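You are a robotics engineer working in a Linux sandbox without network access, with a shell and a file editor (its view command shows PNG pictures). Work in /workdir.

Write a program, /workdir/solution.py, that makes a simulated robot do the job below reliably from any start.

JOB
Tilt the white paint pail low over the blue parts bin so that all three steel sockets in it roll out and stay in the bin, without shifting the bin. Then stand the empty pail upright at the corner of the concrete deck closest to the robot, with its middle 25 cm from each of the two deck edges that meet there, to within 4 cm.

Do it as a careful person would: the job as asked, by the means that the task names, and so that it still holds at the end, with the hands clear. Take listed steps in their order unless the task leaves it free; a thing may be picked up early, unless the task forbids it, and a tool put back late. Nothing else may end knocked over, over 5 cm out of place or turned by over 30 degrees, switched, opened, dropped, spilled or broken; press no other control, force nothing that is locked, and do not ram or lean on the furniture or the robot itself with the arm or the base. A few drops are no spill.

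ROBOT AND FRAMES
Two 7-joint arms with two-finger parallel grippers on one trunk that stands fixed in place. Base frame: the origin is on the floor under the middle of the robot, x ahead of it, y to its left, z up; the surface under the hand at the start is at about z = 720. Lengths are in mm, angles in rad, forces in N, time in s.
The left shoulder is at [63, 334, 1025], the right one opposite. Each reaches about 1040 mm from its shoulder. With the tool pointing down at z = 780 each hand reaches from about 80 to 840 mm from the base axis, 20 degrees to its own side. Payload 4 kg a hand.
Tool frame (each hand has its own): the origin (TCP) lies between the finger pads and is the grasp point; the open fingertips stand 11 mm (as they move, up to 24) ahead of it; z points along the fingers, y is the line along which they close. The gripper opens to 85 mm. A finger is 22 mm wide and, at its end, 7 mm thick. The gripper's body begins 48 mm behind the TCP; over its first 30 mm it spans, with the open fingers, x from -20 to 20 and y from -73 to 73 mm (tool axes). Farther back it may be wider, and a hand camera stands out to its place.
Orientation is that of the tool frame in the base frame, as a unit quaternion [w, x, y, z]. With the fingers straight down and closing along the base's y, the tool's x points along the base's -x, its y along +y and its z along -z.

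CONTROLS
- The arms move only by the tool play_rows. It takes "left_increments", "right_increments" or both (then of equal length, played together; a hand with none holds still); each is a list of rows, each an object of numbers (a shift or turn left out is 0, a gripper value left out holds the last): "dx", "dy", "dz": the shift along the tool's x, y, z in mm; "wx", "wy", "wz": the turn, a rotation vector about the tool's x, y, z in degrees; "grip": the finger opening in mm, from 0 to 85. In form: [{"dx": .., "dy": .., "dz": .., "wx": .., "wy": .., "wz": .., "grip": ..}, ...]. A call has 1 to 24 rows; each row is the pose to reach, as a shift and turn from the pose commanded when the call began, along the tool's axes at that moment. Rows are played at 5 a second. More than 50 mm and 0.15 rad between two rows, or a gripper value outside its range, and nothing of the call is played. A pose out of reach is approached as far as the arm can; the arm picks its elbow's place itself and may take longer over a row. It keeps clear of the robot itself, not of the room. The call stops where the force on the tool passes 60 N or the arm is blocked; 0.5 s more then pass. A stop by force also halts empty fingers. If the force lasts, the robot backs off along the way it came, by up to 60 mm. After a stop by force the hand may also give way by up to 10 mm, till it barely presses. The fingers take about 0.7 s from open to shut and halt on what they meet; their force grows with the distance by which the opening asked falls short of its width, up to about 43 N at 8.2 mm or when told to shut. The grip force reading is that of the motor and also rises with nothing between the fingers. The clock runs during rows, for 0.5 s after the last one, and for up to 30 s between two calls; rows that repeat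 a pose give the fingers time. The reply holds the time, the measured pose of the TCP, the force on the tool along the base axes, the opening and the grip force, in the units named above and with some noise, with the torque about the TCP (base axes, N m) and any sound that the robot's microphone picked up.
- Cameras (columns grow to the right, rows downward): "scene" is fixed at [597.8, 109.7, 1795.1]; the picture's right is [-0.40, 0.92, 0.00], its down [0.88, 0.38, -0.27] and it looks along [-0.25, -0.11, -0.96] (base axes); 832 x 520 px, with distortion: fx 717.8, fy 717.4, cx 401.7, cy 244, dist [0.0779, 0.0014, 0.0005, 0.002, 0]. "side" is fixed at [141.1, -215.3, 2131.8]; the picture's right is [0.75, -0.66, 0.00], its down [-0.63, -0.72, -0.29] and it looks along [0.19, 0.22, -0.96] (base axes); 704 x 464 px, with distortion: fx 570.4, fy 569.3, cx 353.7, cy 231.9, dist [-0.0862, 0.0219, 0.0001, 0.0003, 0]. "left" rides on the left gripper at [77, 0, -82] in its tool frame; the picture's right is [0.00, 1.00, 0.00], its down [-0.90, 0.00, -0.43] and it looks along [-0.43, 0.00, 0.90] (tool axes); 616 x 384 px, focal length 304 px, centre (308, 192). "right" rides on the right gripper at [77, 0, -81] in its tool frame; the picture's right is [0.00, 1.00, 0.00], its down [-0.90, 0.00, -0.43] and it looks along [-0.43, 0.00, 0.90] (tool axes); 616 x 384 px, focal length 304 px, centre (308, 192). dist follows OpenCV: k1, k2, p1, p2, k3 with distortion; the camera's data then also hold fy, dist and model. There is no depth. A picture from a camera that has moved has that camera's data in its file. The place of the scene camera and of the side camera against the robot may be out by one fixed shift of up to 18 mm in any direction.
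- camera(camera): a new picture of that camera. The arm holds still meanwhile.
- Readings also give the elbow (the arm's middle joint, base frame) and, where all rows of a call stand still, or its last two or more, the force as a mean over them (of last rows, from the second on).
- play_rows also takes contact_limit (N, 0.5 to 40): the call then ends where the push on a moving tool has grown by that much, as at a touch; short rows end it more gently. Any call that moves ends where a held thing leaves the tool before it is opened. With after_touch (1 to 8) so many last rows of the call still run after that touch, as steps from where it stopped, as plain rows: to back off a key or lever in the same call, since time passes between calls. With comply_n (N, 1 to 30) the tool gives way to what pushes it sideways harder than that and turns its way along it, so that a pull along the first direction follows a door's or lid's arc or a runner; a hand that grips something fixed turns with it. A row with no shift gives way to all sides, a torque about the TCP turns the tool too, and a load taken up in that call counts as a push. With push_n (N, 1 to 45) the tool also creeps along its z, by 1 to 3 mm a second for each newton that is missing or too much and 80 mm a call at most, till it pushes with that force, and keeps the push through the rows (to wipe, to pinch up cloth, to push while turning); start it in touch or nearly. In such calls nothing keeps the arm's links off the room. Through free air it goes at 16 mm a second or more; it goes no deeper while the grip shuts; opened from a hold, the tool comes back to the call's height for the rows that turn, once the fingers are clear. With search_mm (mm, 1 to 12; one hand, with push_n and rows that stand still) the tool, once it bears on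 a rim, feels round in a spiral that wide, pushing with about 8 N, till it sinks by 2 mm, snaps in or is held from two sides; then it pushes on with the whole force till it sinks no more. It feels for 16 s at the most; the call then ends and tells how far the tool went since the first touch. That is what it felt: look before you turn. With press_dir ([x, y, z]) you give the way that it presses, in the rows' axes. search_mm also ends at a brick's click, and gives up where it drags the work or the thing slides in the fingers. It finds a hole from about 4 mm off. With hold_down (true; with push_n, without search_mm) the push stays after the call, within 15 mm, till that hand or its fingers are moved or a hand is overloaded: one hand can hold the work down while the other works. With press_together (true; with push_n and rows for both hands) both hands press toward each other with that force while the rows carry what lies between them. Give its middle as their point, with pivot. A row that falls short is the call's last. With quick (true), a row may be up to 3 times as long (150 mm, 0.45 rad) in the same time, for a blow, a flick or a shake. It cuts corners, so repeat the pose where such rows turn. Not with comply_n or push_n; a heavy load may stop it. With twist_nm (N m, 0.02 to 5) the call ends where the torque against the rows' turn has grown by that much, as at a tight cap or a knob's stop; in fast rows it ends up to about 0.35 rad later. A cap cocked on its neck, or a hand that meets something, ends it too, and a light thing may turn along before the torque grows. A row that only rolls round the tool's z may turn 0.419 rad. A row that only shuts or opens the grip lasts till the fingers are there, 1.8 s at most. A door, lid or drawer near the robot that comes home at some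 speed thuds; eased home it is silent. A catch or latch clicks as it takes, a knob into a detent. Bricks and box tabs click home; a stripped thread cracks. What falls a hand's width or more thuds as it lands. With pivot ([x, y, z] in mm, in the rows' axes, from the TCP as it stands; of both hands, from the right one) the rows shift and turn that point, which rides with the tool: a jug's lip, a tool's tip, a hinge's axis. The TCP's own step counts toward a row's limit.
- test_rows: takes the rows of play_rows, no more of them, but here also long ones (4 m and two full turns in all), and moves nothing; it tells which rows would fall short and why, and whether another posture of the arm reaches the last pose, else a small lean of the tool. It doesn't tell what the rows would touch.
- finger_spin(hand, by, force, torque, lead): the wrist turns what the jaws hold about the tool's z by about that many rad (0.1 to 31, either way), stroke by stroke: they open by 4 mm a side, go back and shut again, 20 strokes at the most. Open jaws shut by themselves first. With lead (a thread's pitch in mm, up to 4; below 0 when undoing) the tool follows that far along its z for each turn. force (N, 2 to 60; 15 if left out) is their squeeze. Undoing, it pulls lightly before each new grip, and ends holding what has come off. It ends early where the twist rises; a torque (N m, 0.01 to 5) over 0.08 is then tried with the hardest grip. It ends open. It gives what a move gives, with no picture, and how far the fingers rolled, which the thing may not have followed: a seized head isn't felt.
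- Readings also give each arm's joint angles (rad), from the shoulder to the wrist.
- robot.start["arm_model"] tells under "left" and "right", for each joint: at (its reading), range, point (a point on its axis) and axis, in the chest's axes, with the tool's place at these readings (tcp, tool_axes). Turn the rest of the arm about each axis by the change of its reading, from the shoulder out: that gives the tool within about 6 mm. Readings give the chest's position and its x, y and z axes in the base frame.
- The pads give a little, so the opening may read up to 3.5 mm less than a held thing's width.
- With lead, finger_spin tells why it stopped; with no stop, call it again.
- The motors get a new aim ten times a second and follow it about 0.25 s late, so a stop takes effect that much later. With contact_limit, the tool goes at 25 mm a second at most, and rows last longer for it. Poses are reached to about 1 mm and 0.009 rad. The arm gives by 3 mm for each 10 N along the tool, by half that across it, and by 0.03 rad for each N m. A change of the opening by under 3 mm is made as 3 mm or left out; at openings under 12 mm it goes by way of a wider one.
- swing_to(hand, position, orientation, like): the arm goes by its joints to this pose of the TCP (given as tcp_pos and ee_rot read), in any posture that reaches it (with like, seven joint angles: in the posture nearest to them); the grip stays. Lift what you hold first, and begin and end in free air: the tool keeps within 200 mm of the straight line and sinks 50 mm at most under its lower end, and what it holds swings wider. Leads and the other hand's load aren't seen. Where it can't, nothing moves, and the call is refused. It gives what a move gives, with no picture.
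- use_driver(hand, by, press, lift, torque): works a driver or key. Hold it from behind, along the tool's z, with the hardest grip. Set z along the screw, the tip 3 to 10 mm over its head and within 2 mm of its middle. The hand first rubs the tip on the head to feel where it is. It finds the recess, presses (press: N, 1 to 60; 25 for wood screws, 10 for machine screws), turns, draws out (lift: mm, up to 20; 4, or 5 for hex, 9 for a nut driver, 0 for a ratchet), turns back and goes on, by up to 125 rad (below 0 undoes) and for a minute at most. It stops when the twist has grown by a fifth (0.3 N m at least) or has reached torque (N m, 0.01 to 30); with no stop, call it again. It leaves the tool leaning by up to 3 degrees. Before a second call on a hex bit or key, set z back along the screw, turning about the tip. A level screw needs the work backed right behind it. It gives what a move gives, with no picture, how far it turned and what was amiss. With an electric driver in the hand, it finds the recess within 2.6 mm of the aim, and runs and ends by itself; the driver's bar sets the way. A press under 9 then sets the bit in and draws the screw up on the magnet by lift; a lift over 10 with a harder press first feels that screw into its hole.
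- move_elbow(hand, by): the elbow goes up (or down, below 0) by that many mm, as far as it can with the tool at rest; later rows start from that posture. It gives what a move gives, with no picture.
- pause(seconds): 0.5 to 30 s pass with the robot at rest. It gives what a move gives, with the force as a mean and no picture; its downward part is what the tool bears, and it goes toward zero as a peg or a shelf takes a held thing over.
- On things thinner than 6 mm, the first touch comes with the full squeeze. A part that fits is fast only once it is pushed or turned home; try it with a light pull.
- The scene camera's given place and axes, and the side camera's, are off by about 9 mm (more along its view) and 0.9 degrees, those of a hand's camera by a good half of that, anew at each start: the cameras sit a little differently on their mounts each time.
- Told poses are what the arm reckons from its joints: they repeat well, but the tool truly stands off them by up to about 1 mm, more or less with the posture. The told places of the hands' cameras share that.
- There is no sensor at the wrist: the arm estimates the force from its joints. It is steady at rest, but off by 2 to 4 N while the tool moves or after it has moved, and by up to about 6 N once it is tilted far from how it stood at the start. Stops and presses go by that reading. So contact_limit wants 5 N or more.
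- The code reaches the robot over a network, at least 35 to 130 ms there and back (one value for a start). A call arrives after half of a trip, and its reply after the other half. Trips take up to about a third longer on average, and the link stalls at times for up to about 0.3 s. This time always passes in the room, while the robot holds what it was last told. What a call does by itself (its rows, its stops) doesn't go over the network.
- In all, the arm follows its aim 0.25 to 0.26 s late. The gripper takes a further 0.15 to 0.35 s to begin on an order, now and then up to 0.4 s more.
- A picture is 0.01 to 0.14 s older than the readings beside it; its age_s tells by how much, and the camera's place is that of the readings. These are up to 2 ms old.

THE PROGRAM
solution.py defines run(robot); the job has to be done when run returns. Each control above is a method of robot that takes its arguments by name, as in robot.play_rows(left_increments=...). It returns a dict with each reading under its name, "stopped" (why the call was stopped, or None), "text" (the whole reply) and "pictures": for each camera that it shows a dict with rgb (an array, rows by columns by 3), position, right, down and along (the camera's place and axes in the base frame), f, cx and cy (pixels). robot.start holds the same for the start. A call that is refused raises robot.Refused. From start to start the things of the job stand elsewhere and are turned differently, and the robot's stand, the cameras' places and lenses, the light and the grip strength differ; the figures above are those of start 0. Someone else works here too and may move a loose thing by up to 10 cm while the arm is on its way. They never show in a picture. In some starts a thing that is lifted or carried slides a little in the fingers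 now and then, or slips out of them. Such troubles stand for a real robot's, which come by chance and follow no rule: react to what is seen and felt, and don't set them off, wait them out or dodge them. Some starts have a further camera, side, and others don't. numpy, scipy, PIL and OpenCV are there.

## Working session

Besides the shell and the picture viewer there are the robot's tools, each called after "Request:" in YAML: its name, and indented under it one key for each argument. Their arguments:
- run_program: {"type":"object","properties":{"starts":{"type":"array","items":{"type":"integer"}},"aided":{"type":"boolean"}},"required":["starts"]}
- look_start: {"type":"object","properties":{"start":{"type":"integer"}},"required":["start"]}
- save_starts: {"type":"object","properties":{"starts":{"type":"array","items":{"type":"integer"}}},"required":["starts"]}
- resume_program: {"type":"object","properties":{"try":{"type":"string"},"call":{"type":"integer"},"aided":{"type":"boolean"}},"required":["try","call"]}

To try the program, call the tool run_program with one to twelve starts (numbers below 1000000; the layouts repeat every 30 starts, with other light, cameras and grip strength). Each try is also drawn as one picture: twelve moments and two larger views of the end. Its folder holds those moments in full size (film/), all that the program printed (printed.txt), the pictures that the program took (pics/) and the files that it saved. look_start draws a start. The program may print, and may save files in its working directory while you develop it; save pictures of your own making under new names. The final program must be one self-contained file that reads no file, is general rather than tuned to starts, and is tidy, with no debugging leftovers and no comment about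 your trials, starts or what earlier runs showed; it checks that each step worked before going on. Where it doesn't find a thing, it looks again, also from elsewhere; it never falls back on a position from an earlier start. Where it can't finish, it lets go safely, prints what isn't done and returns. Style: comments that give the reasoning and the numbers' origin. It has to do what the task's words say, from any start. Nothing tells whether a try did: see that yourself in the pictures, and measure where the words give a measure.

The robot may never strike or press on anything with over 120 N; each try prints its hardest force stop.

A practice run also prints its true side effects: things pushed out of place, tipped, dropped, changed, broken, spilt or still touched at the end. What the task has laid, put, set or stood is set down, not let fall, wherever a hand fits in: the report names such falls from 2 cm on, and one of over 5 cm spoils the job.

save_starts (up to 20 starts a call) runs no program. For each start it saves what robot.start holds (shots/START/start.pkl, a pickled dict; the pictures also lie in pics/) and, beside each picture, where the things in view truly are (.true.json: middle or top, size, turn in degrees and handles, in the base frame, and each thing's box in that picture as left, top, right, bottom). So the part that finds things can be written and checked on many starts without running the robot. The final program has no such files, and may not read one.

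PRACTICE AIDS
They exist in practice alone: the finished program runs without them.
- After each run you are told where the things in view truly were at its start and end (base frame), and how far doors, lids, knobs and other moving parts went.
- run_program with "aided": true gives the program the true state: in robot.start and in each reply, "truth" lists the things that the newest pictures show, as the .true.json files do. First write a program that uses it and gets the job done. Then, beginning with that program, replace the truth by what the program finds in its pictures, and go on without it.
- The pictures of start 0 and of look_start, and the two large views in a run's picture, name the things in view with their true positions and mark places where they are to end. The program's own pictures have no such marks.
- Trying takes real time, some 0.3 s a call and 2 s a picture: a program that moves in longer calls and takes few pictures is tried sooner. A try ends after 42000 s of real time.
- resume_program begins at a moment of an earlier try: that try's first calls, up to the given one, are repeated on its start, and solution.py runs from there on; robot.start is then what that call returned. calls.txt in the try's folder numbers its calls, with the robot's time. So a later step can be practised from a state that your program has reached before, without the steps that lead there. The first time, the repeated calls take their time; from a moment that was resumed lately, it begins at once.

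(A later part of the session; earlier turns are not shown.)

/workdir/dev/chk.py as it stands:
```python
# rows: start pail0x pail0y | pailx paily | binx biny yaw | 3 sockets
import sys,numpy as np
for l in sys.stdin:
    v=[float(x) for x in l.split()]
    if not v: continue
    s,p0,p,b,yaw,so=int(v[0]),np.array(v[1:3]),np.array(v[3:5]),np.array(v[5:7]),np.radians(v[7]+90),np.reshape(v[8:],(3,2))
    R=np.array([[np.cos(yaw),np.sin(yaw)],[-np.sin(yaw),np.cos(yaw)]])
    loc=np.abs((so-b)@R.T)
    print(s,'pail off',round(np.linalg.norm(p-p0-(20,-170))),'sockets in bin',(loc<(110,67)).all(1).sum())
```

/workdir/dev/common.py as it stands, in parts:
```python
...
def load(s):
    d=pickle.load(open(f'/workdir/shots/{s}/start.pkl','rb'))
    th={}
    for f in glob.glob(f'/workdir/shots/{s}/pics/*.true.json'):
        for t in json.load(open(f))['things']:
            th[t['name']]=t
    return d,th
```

```bash
cd /workdir && python3 dev/chk.py <<'E'
1024 430 -130 459 -309 434 303 145 506 369 361 243 443 377
1025 430 -30 456 -205 462 497 116 394 529 416 480 475 508
1026 480 -80 499 -253 359 360 55 289 435 400 394 311 425
1027 430 -80 454 -250 341 362 -105 308 380 350 374 337 413
1028 430 -30 463 -196 554 388 -6 510 489 508 451 601 412
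1029 430 -80 459 -247 460 429 -46 406 449 460 467 428 458
1030 430 -80 454 -252 658 171 149 569 108 605 142 594 109
1031 430 -30 458 -194 402 453 127 340 416 446 547 444 423
1032 430 -80 450 -247 413 437 179 403 475 360 427 364 467
1033 430 -130 453 -300 494 370 -38 525 467 428 317 459 413
1034 480 -80 496 -244 380 328 75 373 391 345 381 397 370
1035 430 -80 461 -254 399 383 129 412 432 351 407 387 434
E
```

```text
1024 pail off 13 sockets in bin 3
1025 pail off 8 sockets in bin 3
1026 pail off 3 sockets in bin 3
1027 pail off 4 sockets in bin 3
1028 pail off 14 sockets in bin 3
1029 pail off 9 sockets in bin 3
1030 pail off 4 sockets in bin 3
1031 pail off 10 sockets in bin 3
1032 pail off 3 sockets in bin 3
1033 pail off 3 sockets in bin 3
1034 pail off 7 sockets in bin 3
1035 pail off 12 sockets in bin 3
```

Request:
run_program:
  starts: [1036,1037,1038,1039,1040,1041,1042,1043,1044,1045,1046,1047]

```text
start 1036: the program ran to its end; ended at 253 s after 159 calls; force stops 0; side effects: none; picture: runs/031_start1036/film.png
truly, at the start (base frame, mm): paint pail middle [480.0, -80.0, 815.0], turned -90.0 degrees; parts bin middle [560.0, 335.0, 782.0], turned -172.0 degrees; 14 mm socket middle [480.0, -110.0, 740.0], turned -90.0 degrees; 17 mm socket middle [455.0, -80.0, 740.0], turned -90.0 degrees; 19 mm socket middle [505.0, -80.0, 740.0], turned -90.0 degrees; deck end top [460.0, -230.0, 720.0], turned -90.0 degrees; pail handle middle [524.0, -30.0, 907.0], turned to -0.0 degrees (shut 0.0, open 160.0)
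truly, at the end (base frame, mm): paint pail middle [507.0, -259.0, 815.0], turned -101.0 degrees; parts bin middle [560.0, 335.0, 782.0], turned -172.0 degrees; 14 mm socket middle [614.0, 354.0, 735.0], turned 179.0 degrees; 17 mm socket middle [517.0, 269.0, 737.0], turned 180.0 degrees; 19 mm socket middle [563.0, 357.0, 738.0], turned -32.0 degrees; deck end top [460.0, -230.0, 720.0], turned -90.0 degrees
truly, parts that move: pail handle turns from 0 (shut) to 160 (open) degrees: -0 at the start, -0 to 0.1 on the way, -0 at the end; degreaser bottle trigger turns from 0 (shut) to 20 (open) degrees: -0 at the start, -0 to -0 on the way, -0 at the end
Trouble: the pail slid in the fingers
Done.

start 1037: the program ran to its end; ended at 223 s after 136 calls; force stops 0; side effects: none; picture: runs/031_start1037/film.png
truly, at the start (base frame, mm): paint pail middle [480.0, -130.0, 815.0], turned -90.0 degrees; parts bin middle [566.0, 122.0, 782.0], turned -137.0 degrees; 14 mm socket middle [480.0, -160.0, 740.0], turned -90.0 degrees; 17 mm socket middle [455.0, -130.0, 740.0], turned -90.0 degrees; 19 mm socket middle [505.0, -130.0, 740.0], turned -90.0 degrees; deck end top [460.0, -280.0, 720.0], turned -90.0 degrees; pail handle middle [524.0, -80.0, 907.0], turned to -0.0 degrees (shut 0.0, open 160.0)
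truly, at the end (base frame, mm): paint pail middle [490.0, -299.0, 815.0], turned -94.0 degrees; parts bin middle [566.0, 122.0, 782.0], turned -137.0 degrees; 14 mm socket middle [603.0, 160.0, 735.0], turned -46.0 degrees; 17 mm socket middle [518.0, 144.0, 737.0], turned 85.0 degrees; 19 mm socket middle [515.0, 95.0, 738.0], turned -127.0 degrees; deck end top [460.0, -280.0, 720.0], turned -90.0 degrees
truly, parts that move: pail handle turns from 0 (shut) to 160 (open) degrees: -0 at the start, -0 to 0.3 on the way, -0 at the end; degreaser bottle trigger turns from 0 (shut) to 20 (open) degrees: -0 at the start, -0 to -0 on the way, -0 at the end
Done.

start 1038: the program ran to its end; ended at 262 s after 176 calls; force stops 0; side effects: none; picture: runs/031_start1038/film.png
truly, at the start (base frame, mm): paint pail middle [480.0, -30.0, 815.0], turned -90.0 degrees; parts bin middle [375.0, 336.0, 782.0], turned 8.0 degrees; 14 mm socket middle [480.0, -60.0, 740.0], turned -90.0 degrees; 17 mm socket middle [455.0, -30.0, 740.0], turned -90.0 degrees; 19 mm socket middle [505.0, -30.0, 740.0], turned -90.0 degrees; deck end top [460.0, -180.0, 720.0], turned -90.0 degrees; pail handle middle [524.0, 20.0, 907.0], turned to -0.0 degrees (shut 0.0, open 160.0)
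truly, at the end (base frame, mm): paint pail middle [507.0, -205.0, 815.0], turned -105.0 degrees; parts bin middle [375.0, 336.0, 782.0], turned 8.0 degrees; 14 mm socket middle [423.0, 415.0, 740.0], turned 83.0 degrees; 17 mm socket middle [361.0, 428.0, 736.0], turned 76.0 degrees; 19 mm socket middle [386.0, 320.0, 740.0], turned 123.0 degrees; deck end top [460.0, -180.0, 720.0], turned -90.0 degrees
truly, parts that move: pail handle turns from 0 (shut) to 160 (open) degrees: -0 at the start, -0 to 0.1 on the way, -0 at the end; degreaser bottle trigger turns from 0 (shut) to 20 (open) degrees: -0 at the start, -0 to -0 on the way, -0 at the end
Done.

start 1039: the program ran to its end; ended at 211 s after 133 calls; force stops 0; side effects: none; picture: runs/031_start1039/film.png
truly, at the start (base frame, mm): paint pail middle [430.0, -130.0, 815.0], turned -90.0 degrees; parts bin middle [427.0, 91.0, 782.0], turned 92.0 degrees; 14 mm socket middle [430.0, -160.0, 740.0], turned -90.0 degrees; 17 mm socket middle [405.0, -130.0, 740.0], turned -90.0 degrees; 19 mm socket middle [455.0, -130.0, 740.0], turned -90.0 degrees; deck end top [410.0, -280.0, 720.0], turned -90.0 degrees; pail handle middle [474.0, -80.0, 907.0], turned to -0.0 degrees (shut 0.0, open 160.0); degreaser bottle trigger middle [757.0, -514.0, 945.0], turned to -0.0 degrees (shut 0.0, open 20.0)
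truly, at the end (base frame, mm): paint pail middle [449.0, -305.0, 815.0], turned -6.0 degrees; parts bin middle [426.0, 95.0, 783.0], turned 91.0 degrees; 14 mm socket middle [489.0, 78.0, 735.0], turned 69.0 degrees; 17 mm socket middle [333.0, 126.0, 737.0], turned 36.0 degrees; 19 mm socket middle [412.0, 150.0, 740.0], turned 67.0 degrees; deck end top [410.0, -280.0, 720.0], turned -90.0 degrees
truly, parts that move: pail handle turns from 0 (shut) to 160 (open) degrees: -0 at the start, -0 to 0.1 on the way, -0 at the end; degreaser bottle trigger turns from 0 (shut) to 20 (open) degrees: -0 at the start, -0 to -0 on the way, -0 at the end
Done.

start 1040: the program ran to its end; ended at 212 s after 142 calls; force stops 0; side effects: none; picture: runs/031_start1040/film.png
truly, at the start (base frame, mm): paint pail middle [430.0, -30.0, 815.0], turned -90.0 degrees; parts bin middle [391.0, 311.0, 782.0], turned -86.0 degrees; 14 mm socket middle [430.0, -60.0, 740.0], turned -90.0 degrees; 17 mm socket middle [405.0, -30.0, 740.0], turned -90.0 degrees; 19 mm socket middle [455.0, -30.0, 740.0], turned -90.0 degrees; deck end top [410.0, -180.0, 720.0], turned -90.0 degrees; pail handle middle [474.0, 20.0, 907.0], turned to -0.0 degrees (shut 0.0, open 160.0)
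truly, at the end (base frame, mm): paint pail middle [460.0, -204.0, 815.0], turned -89.0 degrees; parts bin middle [391.0, 313.0, 782.0], turned -86.0 degrees; 14 mm socket middle [398.0, 366.0, 740.0], turned -162.0 degrees; 17 mm socket middle [490.0, 294.0, 737.0], turned -1.0 degrees; 19 mm socket middle [367.0, 340.0, 738.0], turned 99.0 degrees
truly, parts that move: pail handle turns from 0 (shut) to 160 (open) degrees: -0 at the start, -0 to 0.1 on the way, -0 at the end; degreaser bottle trigger turns from 0 (shut) to 20 (open) degrees: -0 at the start, -0 to -0 on the way, -0 at the end
Done.

start 1041: the program ran to its end; ended at 377 s after 210 calls; force stops 0; side effects: none; picture: runs/031_start1041/film.png
truly, at the start (base frame, mm): paint pail middle [480.0, -80.0, 815.0], turned -90.0 degrees; parts bin middle [346.0, 229.0, 782.0], turned 16.0 degrees; 14 mm socket middle [480.0, -110.0, 740.0], turned -90.0 degrees; 17 mm socket middle [455.0, -80.0, 740.0], turned -90.0 degrees; 19 mm socket middle [505.0, -80.0, 740.0], turned -90.0 degrees; deck end top [460.0, -230.0, 720.0], turned -90.0 degrees; pail handle middle [524.0, -30.0, 907.0], turned to -0.0 degrees (shut 0.0, open 160.0)
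truly, at the end (base frame, mm): paint pail middle [495.0, -249.0, 815.0], turned -101.0 degrees; parts bin middle [346.0, 229.0, 782.0], turned 16.0 degrees; 14 mm socket middle [351.0, 329.0, 743.0], turned -117.0 degrees; 17 mm socket middle [402.0, 221.0, 736.0], turned -64.0 degrees; 19 mm socket middle [313.0, 317.0, 738.0], turned 82.0 degrees; deck end top [460.0, -230.0, 720.0], turned -90.0 degrees
truly, parts that move: pail handle turns from 0 (shut) to 160 (open) degrees: -0 at the start, -0 to 0.1 on the way, -0 at the end; degreaser bottle trigger turns from 0 (shut) to 20 (open) degrees: -0 at the start, -0 to -0 on the way, -0 at the end
Trouble: the pail slid in the fingers
Trouble: the pail slid in the fingers
Trouble: the pail is not in the fingers
Done.

start 1042: the program ran to its end; ended at 214 s after 159 calls; force stops 0; side effects: none; picture: runs/031_start1042/film.png
truly, at the start (base frame, mm): paint pail middle [430.0, -80.0, 815.0], turned -90.0 degrees; parts bin middle [536.0, 437.0, 782.0], turned -87.0 degrees; 14 mm socket middle [430.0, -110.0, 740.0], turned -90.0 degrees; 17 mm socket middle [405.0, -80.0, 740.0], turned -90.0 degrees; 19 mm socket middle [455.0, -80.0, 740.0], turned -90.0 degrees; deck end top [410.0, -230.0, 720.0], turned -90.0 degrees; pail handle middle [474.0, -30.0, 907.0], turned to -0.0 degrees (shut 0.0, open 160.0)
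truly, at the end (base frame, mm): paint pail middle [455.0, -248.0, 815.0], turned -124.0 degrees; parts bin middle [536.0, 439.0, 782.0], turned -87.0 degrees; 14 mm socket middle [534.0, 498.0, 740.0], turned -103.0 degrees; 17 mm socket middle [488.0, 383.0, 737.0], turned 102.0 degrees; 19 mm socket middle [478.0, 421.0, 738.0], turned -141.0 degrees; deck end top [410.0, -230.0, 720.0], turned -90.0 degrees
truly, parts that move: pail handle turns from 0 (shut) to 160 (open) degrees: -0 at the start, -0 to 0.1 on the way, -0 at the end; degreaser bottle trigger turns from 0 (shut) to 20 (open) degrees: -0 at the start, -0 to -0 on the way, -0 at the end
Done.

start 1043: the program ran to its end; ended at 215 s after 132 calls; force stops 0; side effects: none; picture: runs/031_start1043/film.png
truly, at the start (base frame, mm): paint pail middle [430.0, -80.0, 815.0], turned -90.0 degrees; parts bin middle [653.0, 152.0, 782.0], turned 67.0 degrees; 14 mm socket middle [430.0, -110.0, 740.0], turned -90.0 degrees; 17 mm socket middle [405.0, -80.0, 740.0], turned -90.0 degrees; 19 mm socket middle [455.0, -80.0, 740.0], turned -90.0 degrees; deck end top [410.0, -230.0, 720.0], turned -90.0 degrees; pail handle middle [474.0, -30.0, 907.0], turned to -0.0 degrees (shut 0.0, open 160.0)
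truly, at the end (base frame, mm): paint pail middle [453.0, -240.0, 815.0], turned -110.0 degrees; parts bin middle [653.0, 152.0, 782.0], turned 67.0 degrees; 14 mm socket middle [638.0, 223.0, 740.0], turned -95.0 degrees; 17 mm socket middle [567.0, 204.0, 736.0], turned -23.0 degrees; 19 mm socket middle [679.0, 151.0, 740.0], turned 86.0 degrees; deck end top [410.0, -230.0, 720.0], turned -90.0 degrees
truly, parts that move: pail handle turns from 0 (shut) to 160 (open) degrees: -0 at the start, -0 to 0.1 on the way, -0 at the end; degreaser bottle trigger turns from 0 (shut) to 20 (open) degrees: -0 at the start, -0 to -0 on the way, -0 at the end
Done.

start 1044: the program ran to its end; ended at 211 s after 136 calls; force stops 0; side effects: none; picture: runs/031_start1044/film.png
truly, at the start (base frame, mm): paint pail middle [430.0, -80.0, 815.0], turned -90.0 degrees; parts bin middle [520.0, 175.0, 782.0], turned -11.0 degrees; 14 mm socket middle [430.0, -110.0, 740.0], turned -90.0 degrees; 17 mm socket middle [405.0, -80.0, 740.0], turned -90.0 degrees; 19 mm socket middle [455.0, -80.0, 740.0], turned -90.0 degrees; deck end top [410.0, -230.0, 720.0], turned -90.0 degrees; pail handle middle [474.0, -30.0, 907.0], turned to -0.0 degrees (shut 0.0, open 160.0)
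truly, at the end (base frame, mm): paint pail middle [461.0, -253.0, 815.0], turned -125.0 degrees; parts bin middle [520.0, 175.0, 782.0], turned -11.0 degrees; 14 mm socket middle [554.0, 257.0, 735.0], turned -7.0 degrees; 17 mm socket middle [470.0, 204.0, 737.0], turned 159.0 degrees; 19 mm socket middle [573.0, 213.0, 740.0], turned 115.0 degrees; deck end top [410.0, -230.0, 720.0], turned -90.0 degrees
truly, parts that move: pail handle turns from 0 (shut) to 160 (open) degrees: -0 at the start, -0 to 0.1 on the way, -0 at the end; degreaser bottle trigger turns from 0 (shut) to 20 (open) degrees: -0 at the start, -0 to -0 on the way, -0 at the end
Done.

start 1045: the program ran to its end; ended at 214 s after 131 calls; force stops 0; side effects: none; picture: runs/031_start1045/film.png
truly, at the start (base frame, mm): paint pail middle [430.0, -30.0, 815.0], turned -90.0 degrees; parts bin middle [342.0, 218.0, 782.0], turned -19.0 degrees; 14 mm socket middle [430.0, -60.0, 740.0], turned -90.0 degrees; 17 mm socket middle [405.0, -30.0, 740.0], turned -90.0 degrees; 19 mm socket middle [455.0, -30.0, 740.0], turned -90.0 degrees; deck end top [410.0, -180.0, 720.0], turned -90.0 degrees; pail handle middle [474.0, 20.0, 907.0], turned to -0.0 degrees (shut 0.0, open 160.0)
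truly, at the end (base frame, mm): paint pail middle [457.0, -203.0, 815.0], turned -106.0 degrees; parts bin middle [342.0, 218.0, 782.0], turned -19.0 degrees; 14 mm socket middle [405.0, 226.0, 734.0], turned -25.0 degrees; 17 mm socket middle [295.0, 243.0, 736.0], turned 73.0 degrees; 19 mm socket middle [362.0, 302.0, 738.0], turned 8.0 degrees
truly, parts that move: pail handle turns from 0 (shut) to 160 (open) degrees: -0 at the start, -0 to 0.1 on the way, -0 at the end; degreaser bottle trigger turns from 0 (shut) to 20 (open) degrees: -0 at the start, -0 to -0 on the way, -0 at the end
Done.

start 1046: the program ran to its end; ended at 252 s after 185 calls; force stops 0; side effects: none; picture: runs/031_start1046/film.png
truly, at the start (base frame, mm): paint pail middle [480.0, -30.0, 815.0], turned -90.0 degrees; parts bin middle [560.0, 477.0, 782.0], turned -87.0 degrees; 14 mm socket middle [480.0, -60.0, 740.0], turned -90.0 degrees; 17 mm socket middle [455.0, -30.0, 740.0], turned -90.0 degrees; 19 mm socket middle [505.0, -30.0, 740.0], turned -90.0 degrees; deck end top [460.0, -180.0, 720.0], turned -90.0 degrees; pail handle middle [524.0, 20.0, 907.0], turned to -0.0 degrees (shut 0.0, open 160.0)
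truly, at the end (base frame, mm): paint pail middle [512.0, -193.0, 815.0], turned -77.0 degrees; parts bin middle [560.0, 478.0, 782.0], turned -87.0 degrees; 14 mm socket middle [526.0, 535.0, 740.0], turned -103.0 degrees; 17 mm socket middle [523.0, 503.0, 736.0], turned -53.0 degrees; 19 mm socket middle [602.0, 528.0, 737.0], turned -146.0 degrees; deck end top [460.0, -180.0, 720.0], turned -90.0 degrees
truly, parts that move: pail handle turns from 0 (shut) to 160 (open) degrees: -0 at the start, -0 to 0.1 on the way, -0 at the end; degreaser bottle trigger turns from 0 (shut) to 20 (open) degrees: -0 at the start, -0 to -0 on the way, -0 at the end
Trouble: the pail slid in the fingers
Done.

start 1047: the program ran to its end; ended at 209 s after 133 calls; force stops 0; side effects: none; picture: runs/031_start1047/film.png
truly, at the start (base frame, mm): paint pail middle [430.0, -80.0, 815.0], turned -90.0 degrees; parts bin middle [517.0, 215.0, 782.0], turned 5.0 degrees; 14 mm socket middle [430.0, -110.0, 740.0], turned -90.0 degrees; 17 mm socket middle [405.0, -80.0, 740.0], turned -90.0 degrees; 19 mm socket middle [455.0, -80.0, 740.0], turned -90.0 degrees; deck end top [410.0, -230.0, 720.0], turned -90.0 degrees; pail handle middle [474.0, -30.0, 907.0], turned to -0.0 degrees (shut 0.0, open 160.0)
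truly, at the end (base frame, mm): paint pail middle [456.0, -236.0, 815.0], turned -113.0 degrees; parts bin middle [517.0, 216.0, 782.0], turned 5.0 degrees; 14 mm socket middle [551.0, 297.0, 735.0], turned 46.0 degrees; 17 mm socket middle [507.0, 284.0, 737.0], turned 129.0 degrees; 19 mm socket middle [534.0, 185.0, 740.0], turned 108.0 degrees; deck end top [410.0, -230.0, 720.0], turned -90.0 degrees
truly, parts that move: pail handle turns from 0 (shut) to 160 (open) degrees: -0 at the start, -0 to 0.1 on the way, -0 at the end; degreaser bottle trigger turns from 0 (shut) to 20 (open) degrees: -0 at the start, -0 to -0 on the way, -0 at the end
Done.
```

```bash
cd /workdir && cmp solution.py dev/final_026.py && echo same && python3 dev/chk.py <<'E'
1036 480 -80 507 -259 560 335 -172 614 354 517 269 563 357
1037 480 -130 490 -299 566 122 -137 603 160 518 144 515 95
1038 480 -30 507 -205 375 336 8 423 415 361 428 386 320
1039 430 -130 449 -305 426 95 91 489 78 333 126 412 150
1040 430 -30 460 -204 391 313 -86 398 366 490 294 367 340
1041 480 -80 495 -249 346 229 16 351 329 402 221 313 317
1042 430 -80 455 -248 536 439 -87 534 498 488 383 478 421
1043 430 -80 453 -240 653 152 67 638 223 567 204 679 151
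1044 430 -80 461 -253 520 175 -11 554 257 470 204 573 213
1045 430 -30 457 -203 342 218 -19 405 226 295 243 362 302
1046 480 -30 512 -193 560 478 -87 526 535 523 503 602 528
1047 430 -80 456 -236 517 216 5 551 297 507 284 534 185
E
```

```text
same
1036 pail off 11 sockets in bin 3
1037 pail off 10 sockets in bin 3
1038 pail off 9 sockets in bin 3
1039 pail off 5 sockets in bin 3
1040 pail off 11 sockets in bin 3
1041 pail off 5 sockets in bin 3
1042 pail off 5 sockets in bin 3
1043 pail off 10 sockets in bin 3
1044 pail off 11 sockets in bin 3
1045 pail off 8 sockets in bin 3
1046 pail off 14 sockets in bin 3
1047 pail off 15 sockets in bin 3
```

View /workdir/runs/031_start1041/film.png

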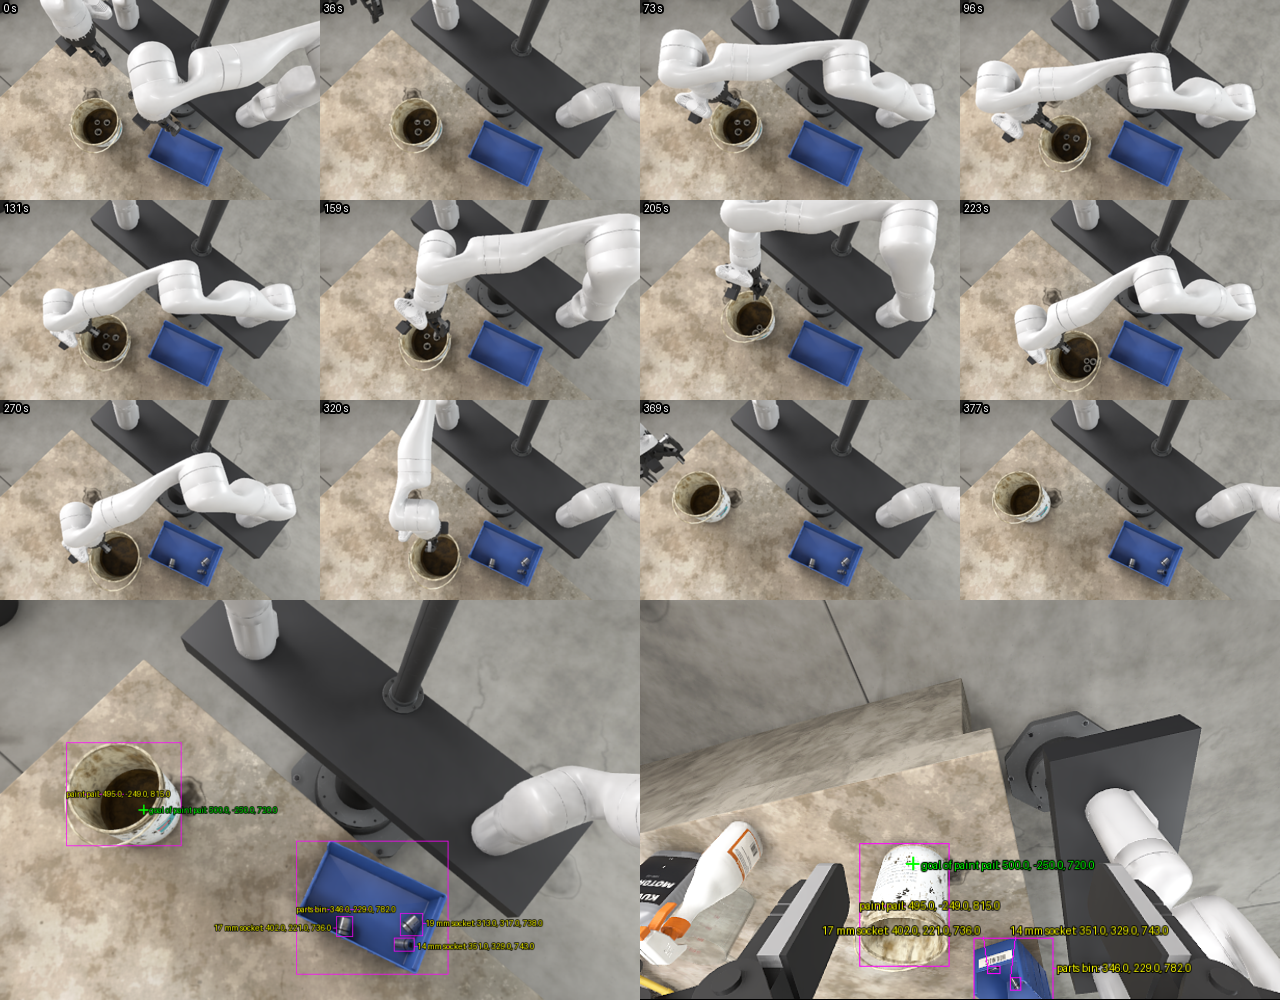

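```bash
cd /workdir/runs/031_start1041 && python3 - <<'E'
import glob,json,os,numpy as np
for f in sorted(glob.glob('pics/*.json')):
    d=json.load(open(f)); n=os.path.basename(f)[:-5]
    if 'left' in n and d['position'][2]<1150 and int(n[:3])<150: print(n,np.round(d['position']),np.round(d['along'],2))
E
sed -n '88,112p' calls.txt | tr '\n' ';'; ls pics | grep png | sed -n '45,72p' | tr '\n' ' '
```

```text
033_left [ 571. -140. 1047.] [-0.42 -0.09 -0.9 ]
038_left [ 570. -142.  961.] [-0.42 -0.08 -0.9 ]
040_left [ 570. -142.  987.] [-0.42 -0.1  -0.9 ]
044_left [ 583.  -82. 1011.] [-0.43 -0.01 -0.9 ]
046_left [ 580.  -79. 1024.] [-0.42 -0.02 -0.91]
070_left [ 582.  -76. 1047.] [-0.43 -0.07 -0.9 ]
075_left [588. -81. 962.] [-0.43 -0.05 -0.9 ]
077_left [588. -82. 988.] [-0.43 -0.05 -0.9 ]
079_left [584. -79. 997.] [-0.42 -0.07 -0.91]
101_left [ 578.  -81. 1046.] [-0.42 -0.06 -0.9 ]
105_left [583. -85. 961.] [-0.42 -0.05 -0.91]
107_left [583. -83. 987.] [-0.42 -0.06 -0.91]
111_left [514. -63. 990.] [-0.41  0.13 -0.9 ]
132_left [ 438. -168. 1046.] [-0.35  0.26 -0.9 ]
137_left [ 441. -168.  961.] [-0.34  0.26 -0.9 ]
139_left [ 442. -166.  988.] [-0.35  0.25 -0.9 ]
143_left [ 519. -102.  986.] [-0.4   0.16 -0.9 ]
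147_left [597. -22. 987.] [-0.43  0.02 -0.9 ]
88 176.8 s camera;89 179.2 s play_rows;90 179.3 s camera;91 179.6 s camera;92 179.8 s camera;93 181.8 s play_rows;94 183.6 s play_rows;95 185.2 s play_rows;96 187.0 s play_rows;97 190.6 s swing_to;98 190.8 s camera;99 190.9 s camera;100 191.1 s camera;101 196.7 s swing_to;102 196.8 s camera;103 199.7 s swing_to;104 199.8 s camera;105 205.1 s play_rows;106 209.1 s swing_to;107 210.3 s play_rows;108 210.5 s test_rows;109 210.6 s camera;110 211.7 s play_rows;111 214.8 s play_rows;112 216.8 s play_rows;126_left.png 132_left.png 137_left.png 139_left.png 140_scene.png 141_right.png 143_left.png 144_scene.png 145_right.png 147_left.png 148_scene.png 149_right.png 151_left.png 152_scene.png 153_right.png 155_left.png 156_scene.png 157_right.png 159_left.png 160_scene.png 161_right.png 164_left.png 165_scene.png 166_right.png 168_left.png 169_scene.png 170_right.png 173_left.png 
```

```bash
cd /workdir && ls runs/031_start1041/pics | grep png | sed -n '30,45p' | tr '\n' ' '; python3 - <<'E'
import cv2,numpy as np,glob
d='runs/031_start1041/pics/'
fs=[f for f in sorted(glob.glob(d+'*.png')) if 107<=int(f.split('/')[-1][:3])<=121 and 'right' not in f][:6]
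ims=[]
for f in fs:
    i=cv2.resize(cv2.imread(f),(440,275));cv2.putText(i,f.split('/')[-1],(10,25),0,.7,(0,0,255),2);ims.append(i)
cv2.imwrite('dev/m.png',np.vstack([np.hstack(ims[:3]),np.hstack(ims[3:])]))
E
sed -n '80,98p' runs/031_start1041/calls.txt | tr '\n' ';'
```

```text
090_right.png 092_left.png 095_left.png 101_left.png 105_left.png 107_left.png 108_scene.png 109_right.png 111_left.png 112_scene.png 113_right.png 120_scene.png 121_left.png 122_right.png 124_left.png 126_left.png 80 168.7 s camera;81 169.6 s play_rows;82 172.6 s play_rows;83 174.7 s play_rows;84 174.8 s camera;85 176.2 s play_rows;86 176.3 s camera;87 176.6 s camera;88 176.8 s camera;89 179.2 s play_rows;90 179.3 s camera;91 179.6 s camera;92 179.8 s camera;93 181.8 s play_rows;94 183.6 s play_rows;95 185.2 s play_rows;96 187.0 s play_rows;97 190.6 s swing_to;98 190.8 s camera;
```

View /workdir/dev/m.png

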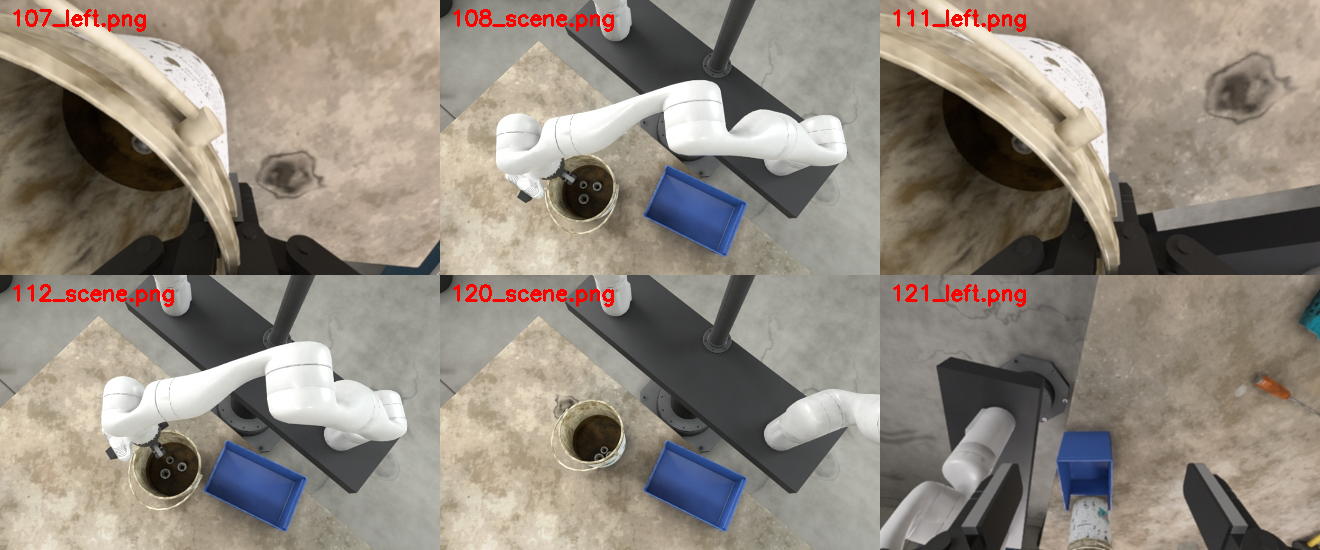

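```bash
cd /workdir && cmp solution.py runs/031_start1047/solution.py && echo "identical to the tried file"; grep -nEi "open\(|pickle|truth|log\(|trial|debug|earlier|start [0-9]" solution.py; grep -n "^import\|^from\|print(" solution.py; grep -l "slid in" runs/0{26,30,31}_*/printed.txt | wc -l; grep -L "^Done" runs/0{26,30,31}_*/printed.txt | wc -l
```

```text
identical to the tried file
149:        red, green, blue = np.moveaxis(np.log(self.rgb + 8), -1, 0)    # 8: the grain in the dark
150:        self.light = np.log(self.rgb.mean(-1) + 8)
250:    shade = np.log(view.rgb[..., 2] + 8)    # on concrete, blue is the last colour to be overexposed
12:import itertools
13:from types import SimpleNamespace as Record
15:import cv2
16:import numpy as np
17:from scipy.spatial.transform import Rotation
1110:            print("Trouble:", trouble)
1116:            print("A hand is not back:", trouble)
1120:    print(f"Not done: {'; '.join(undone)}." if undone else "Done.")
6
0
```

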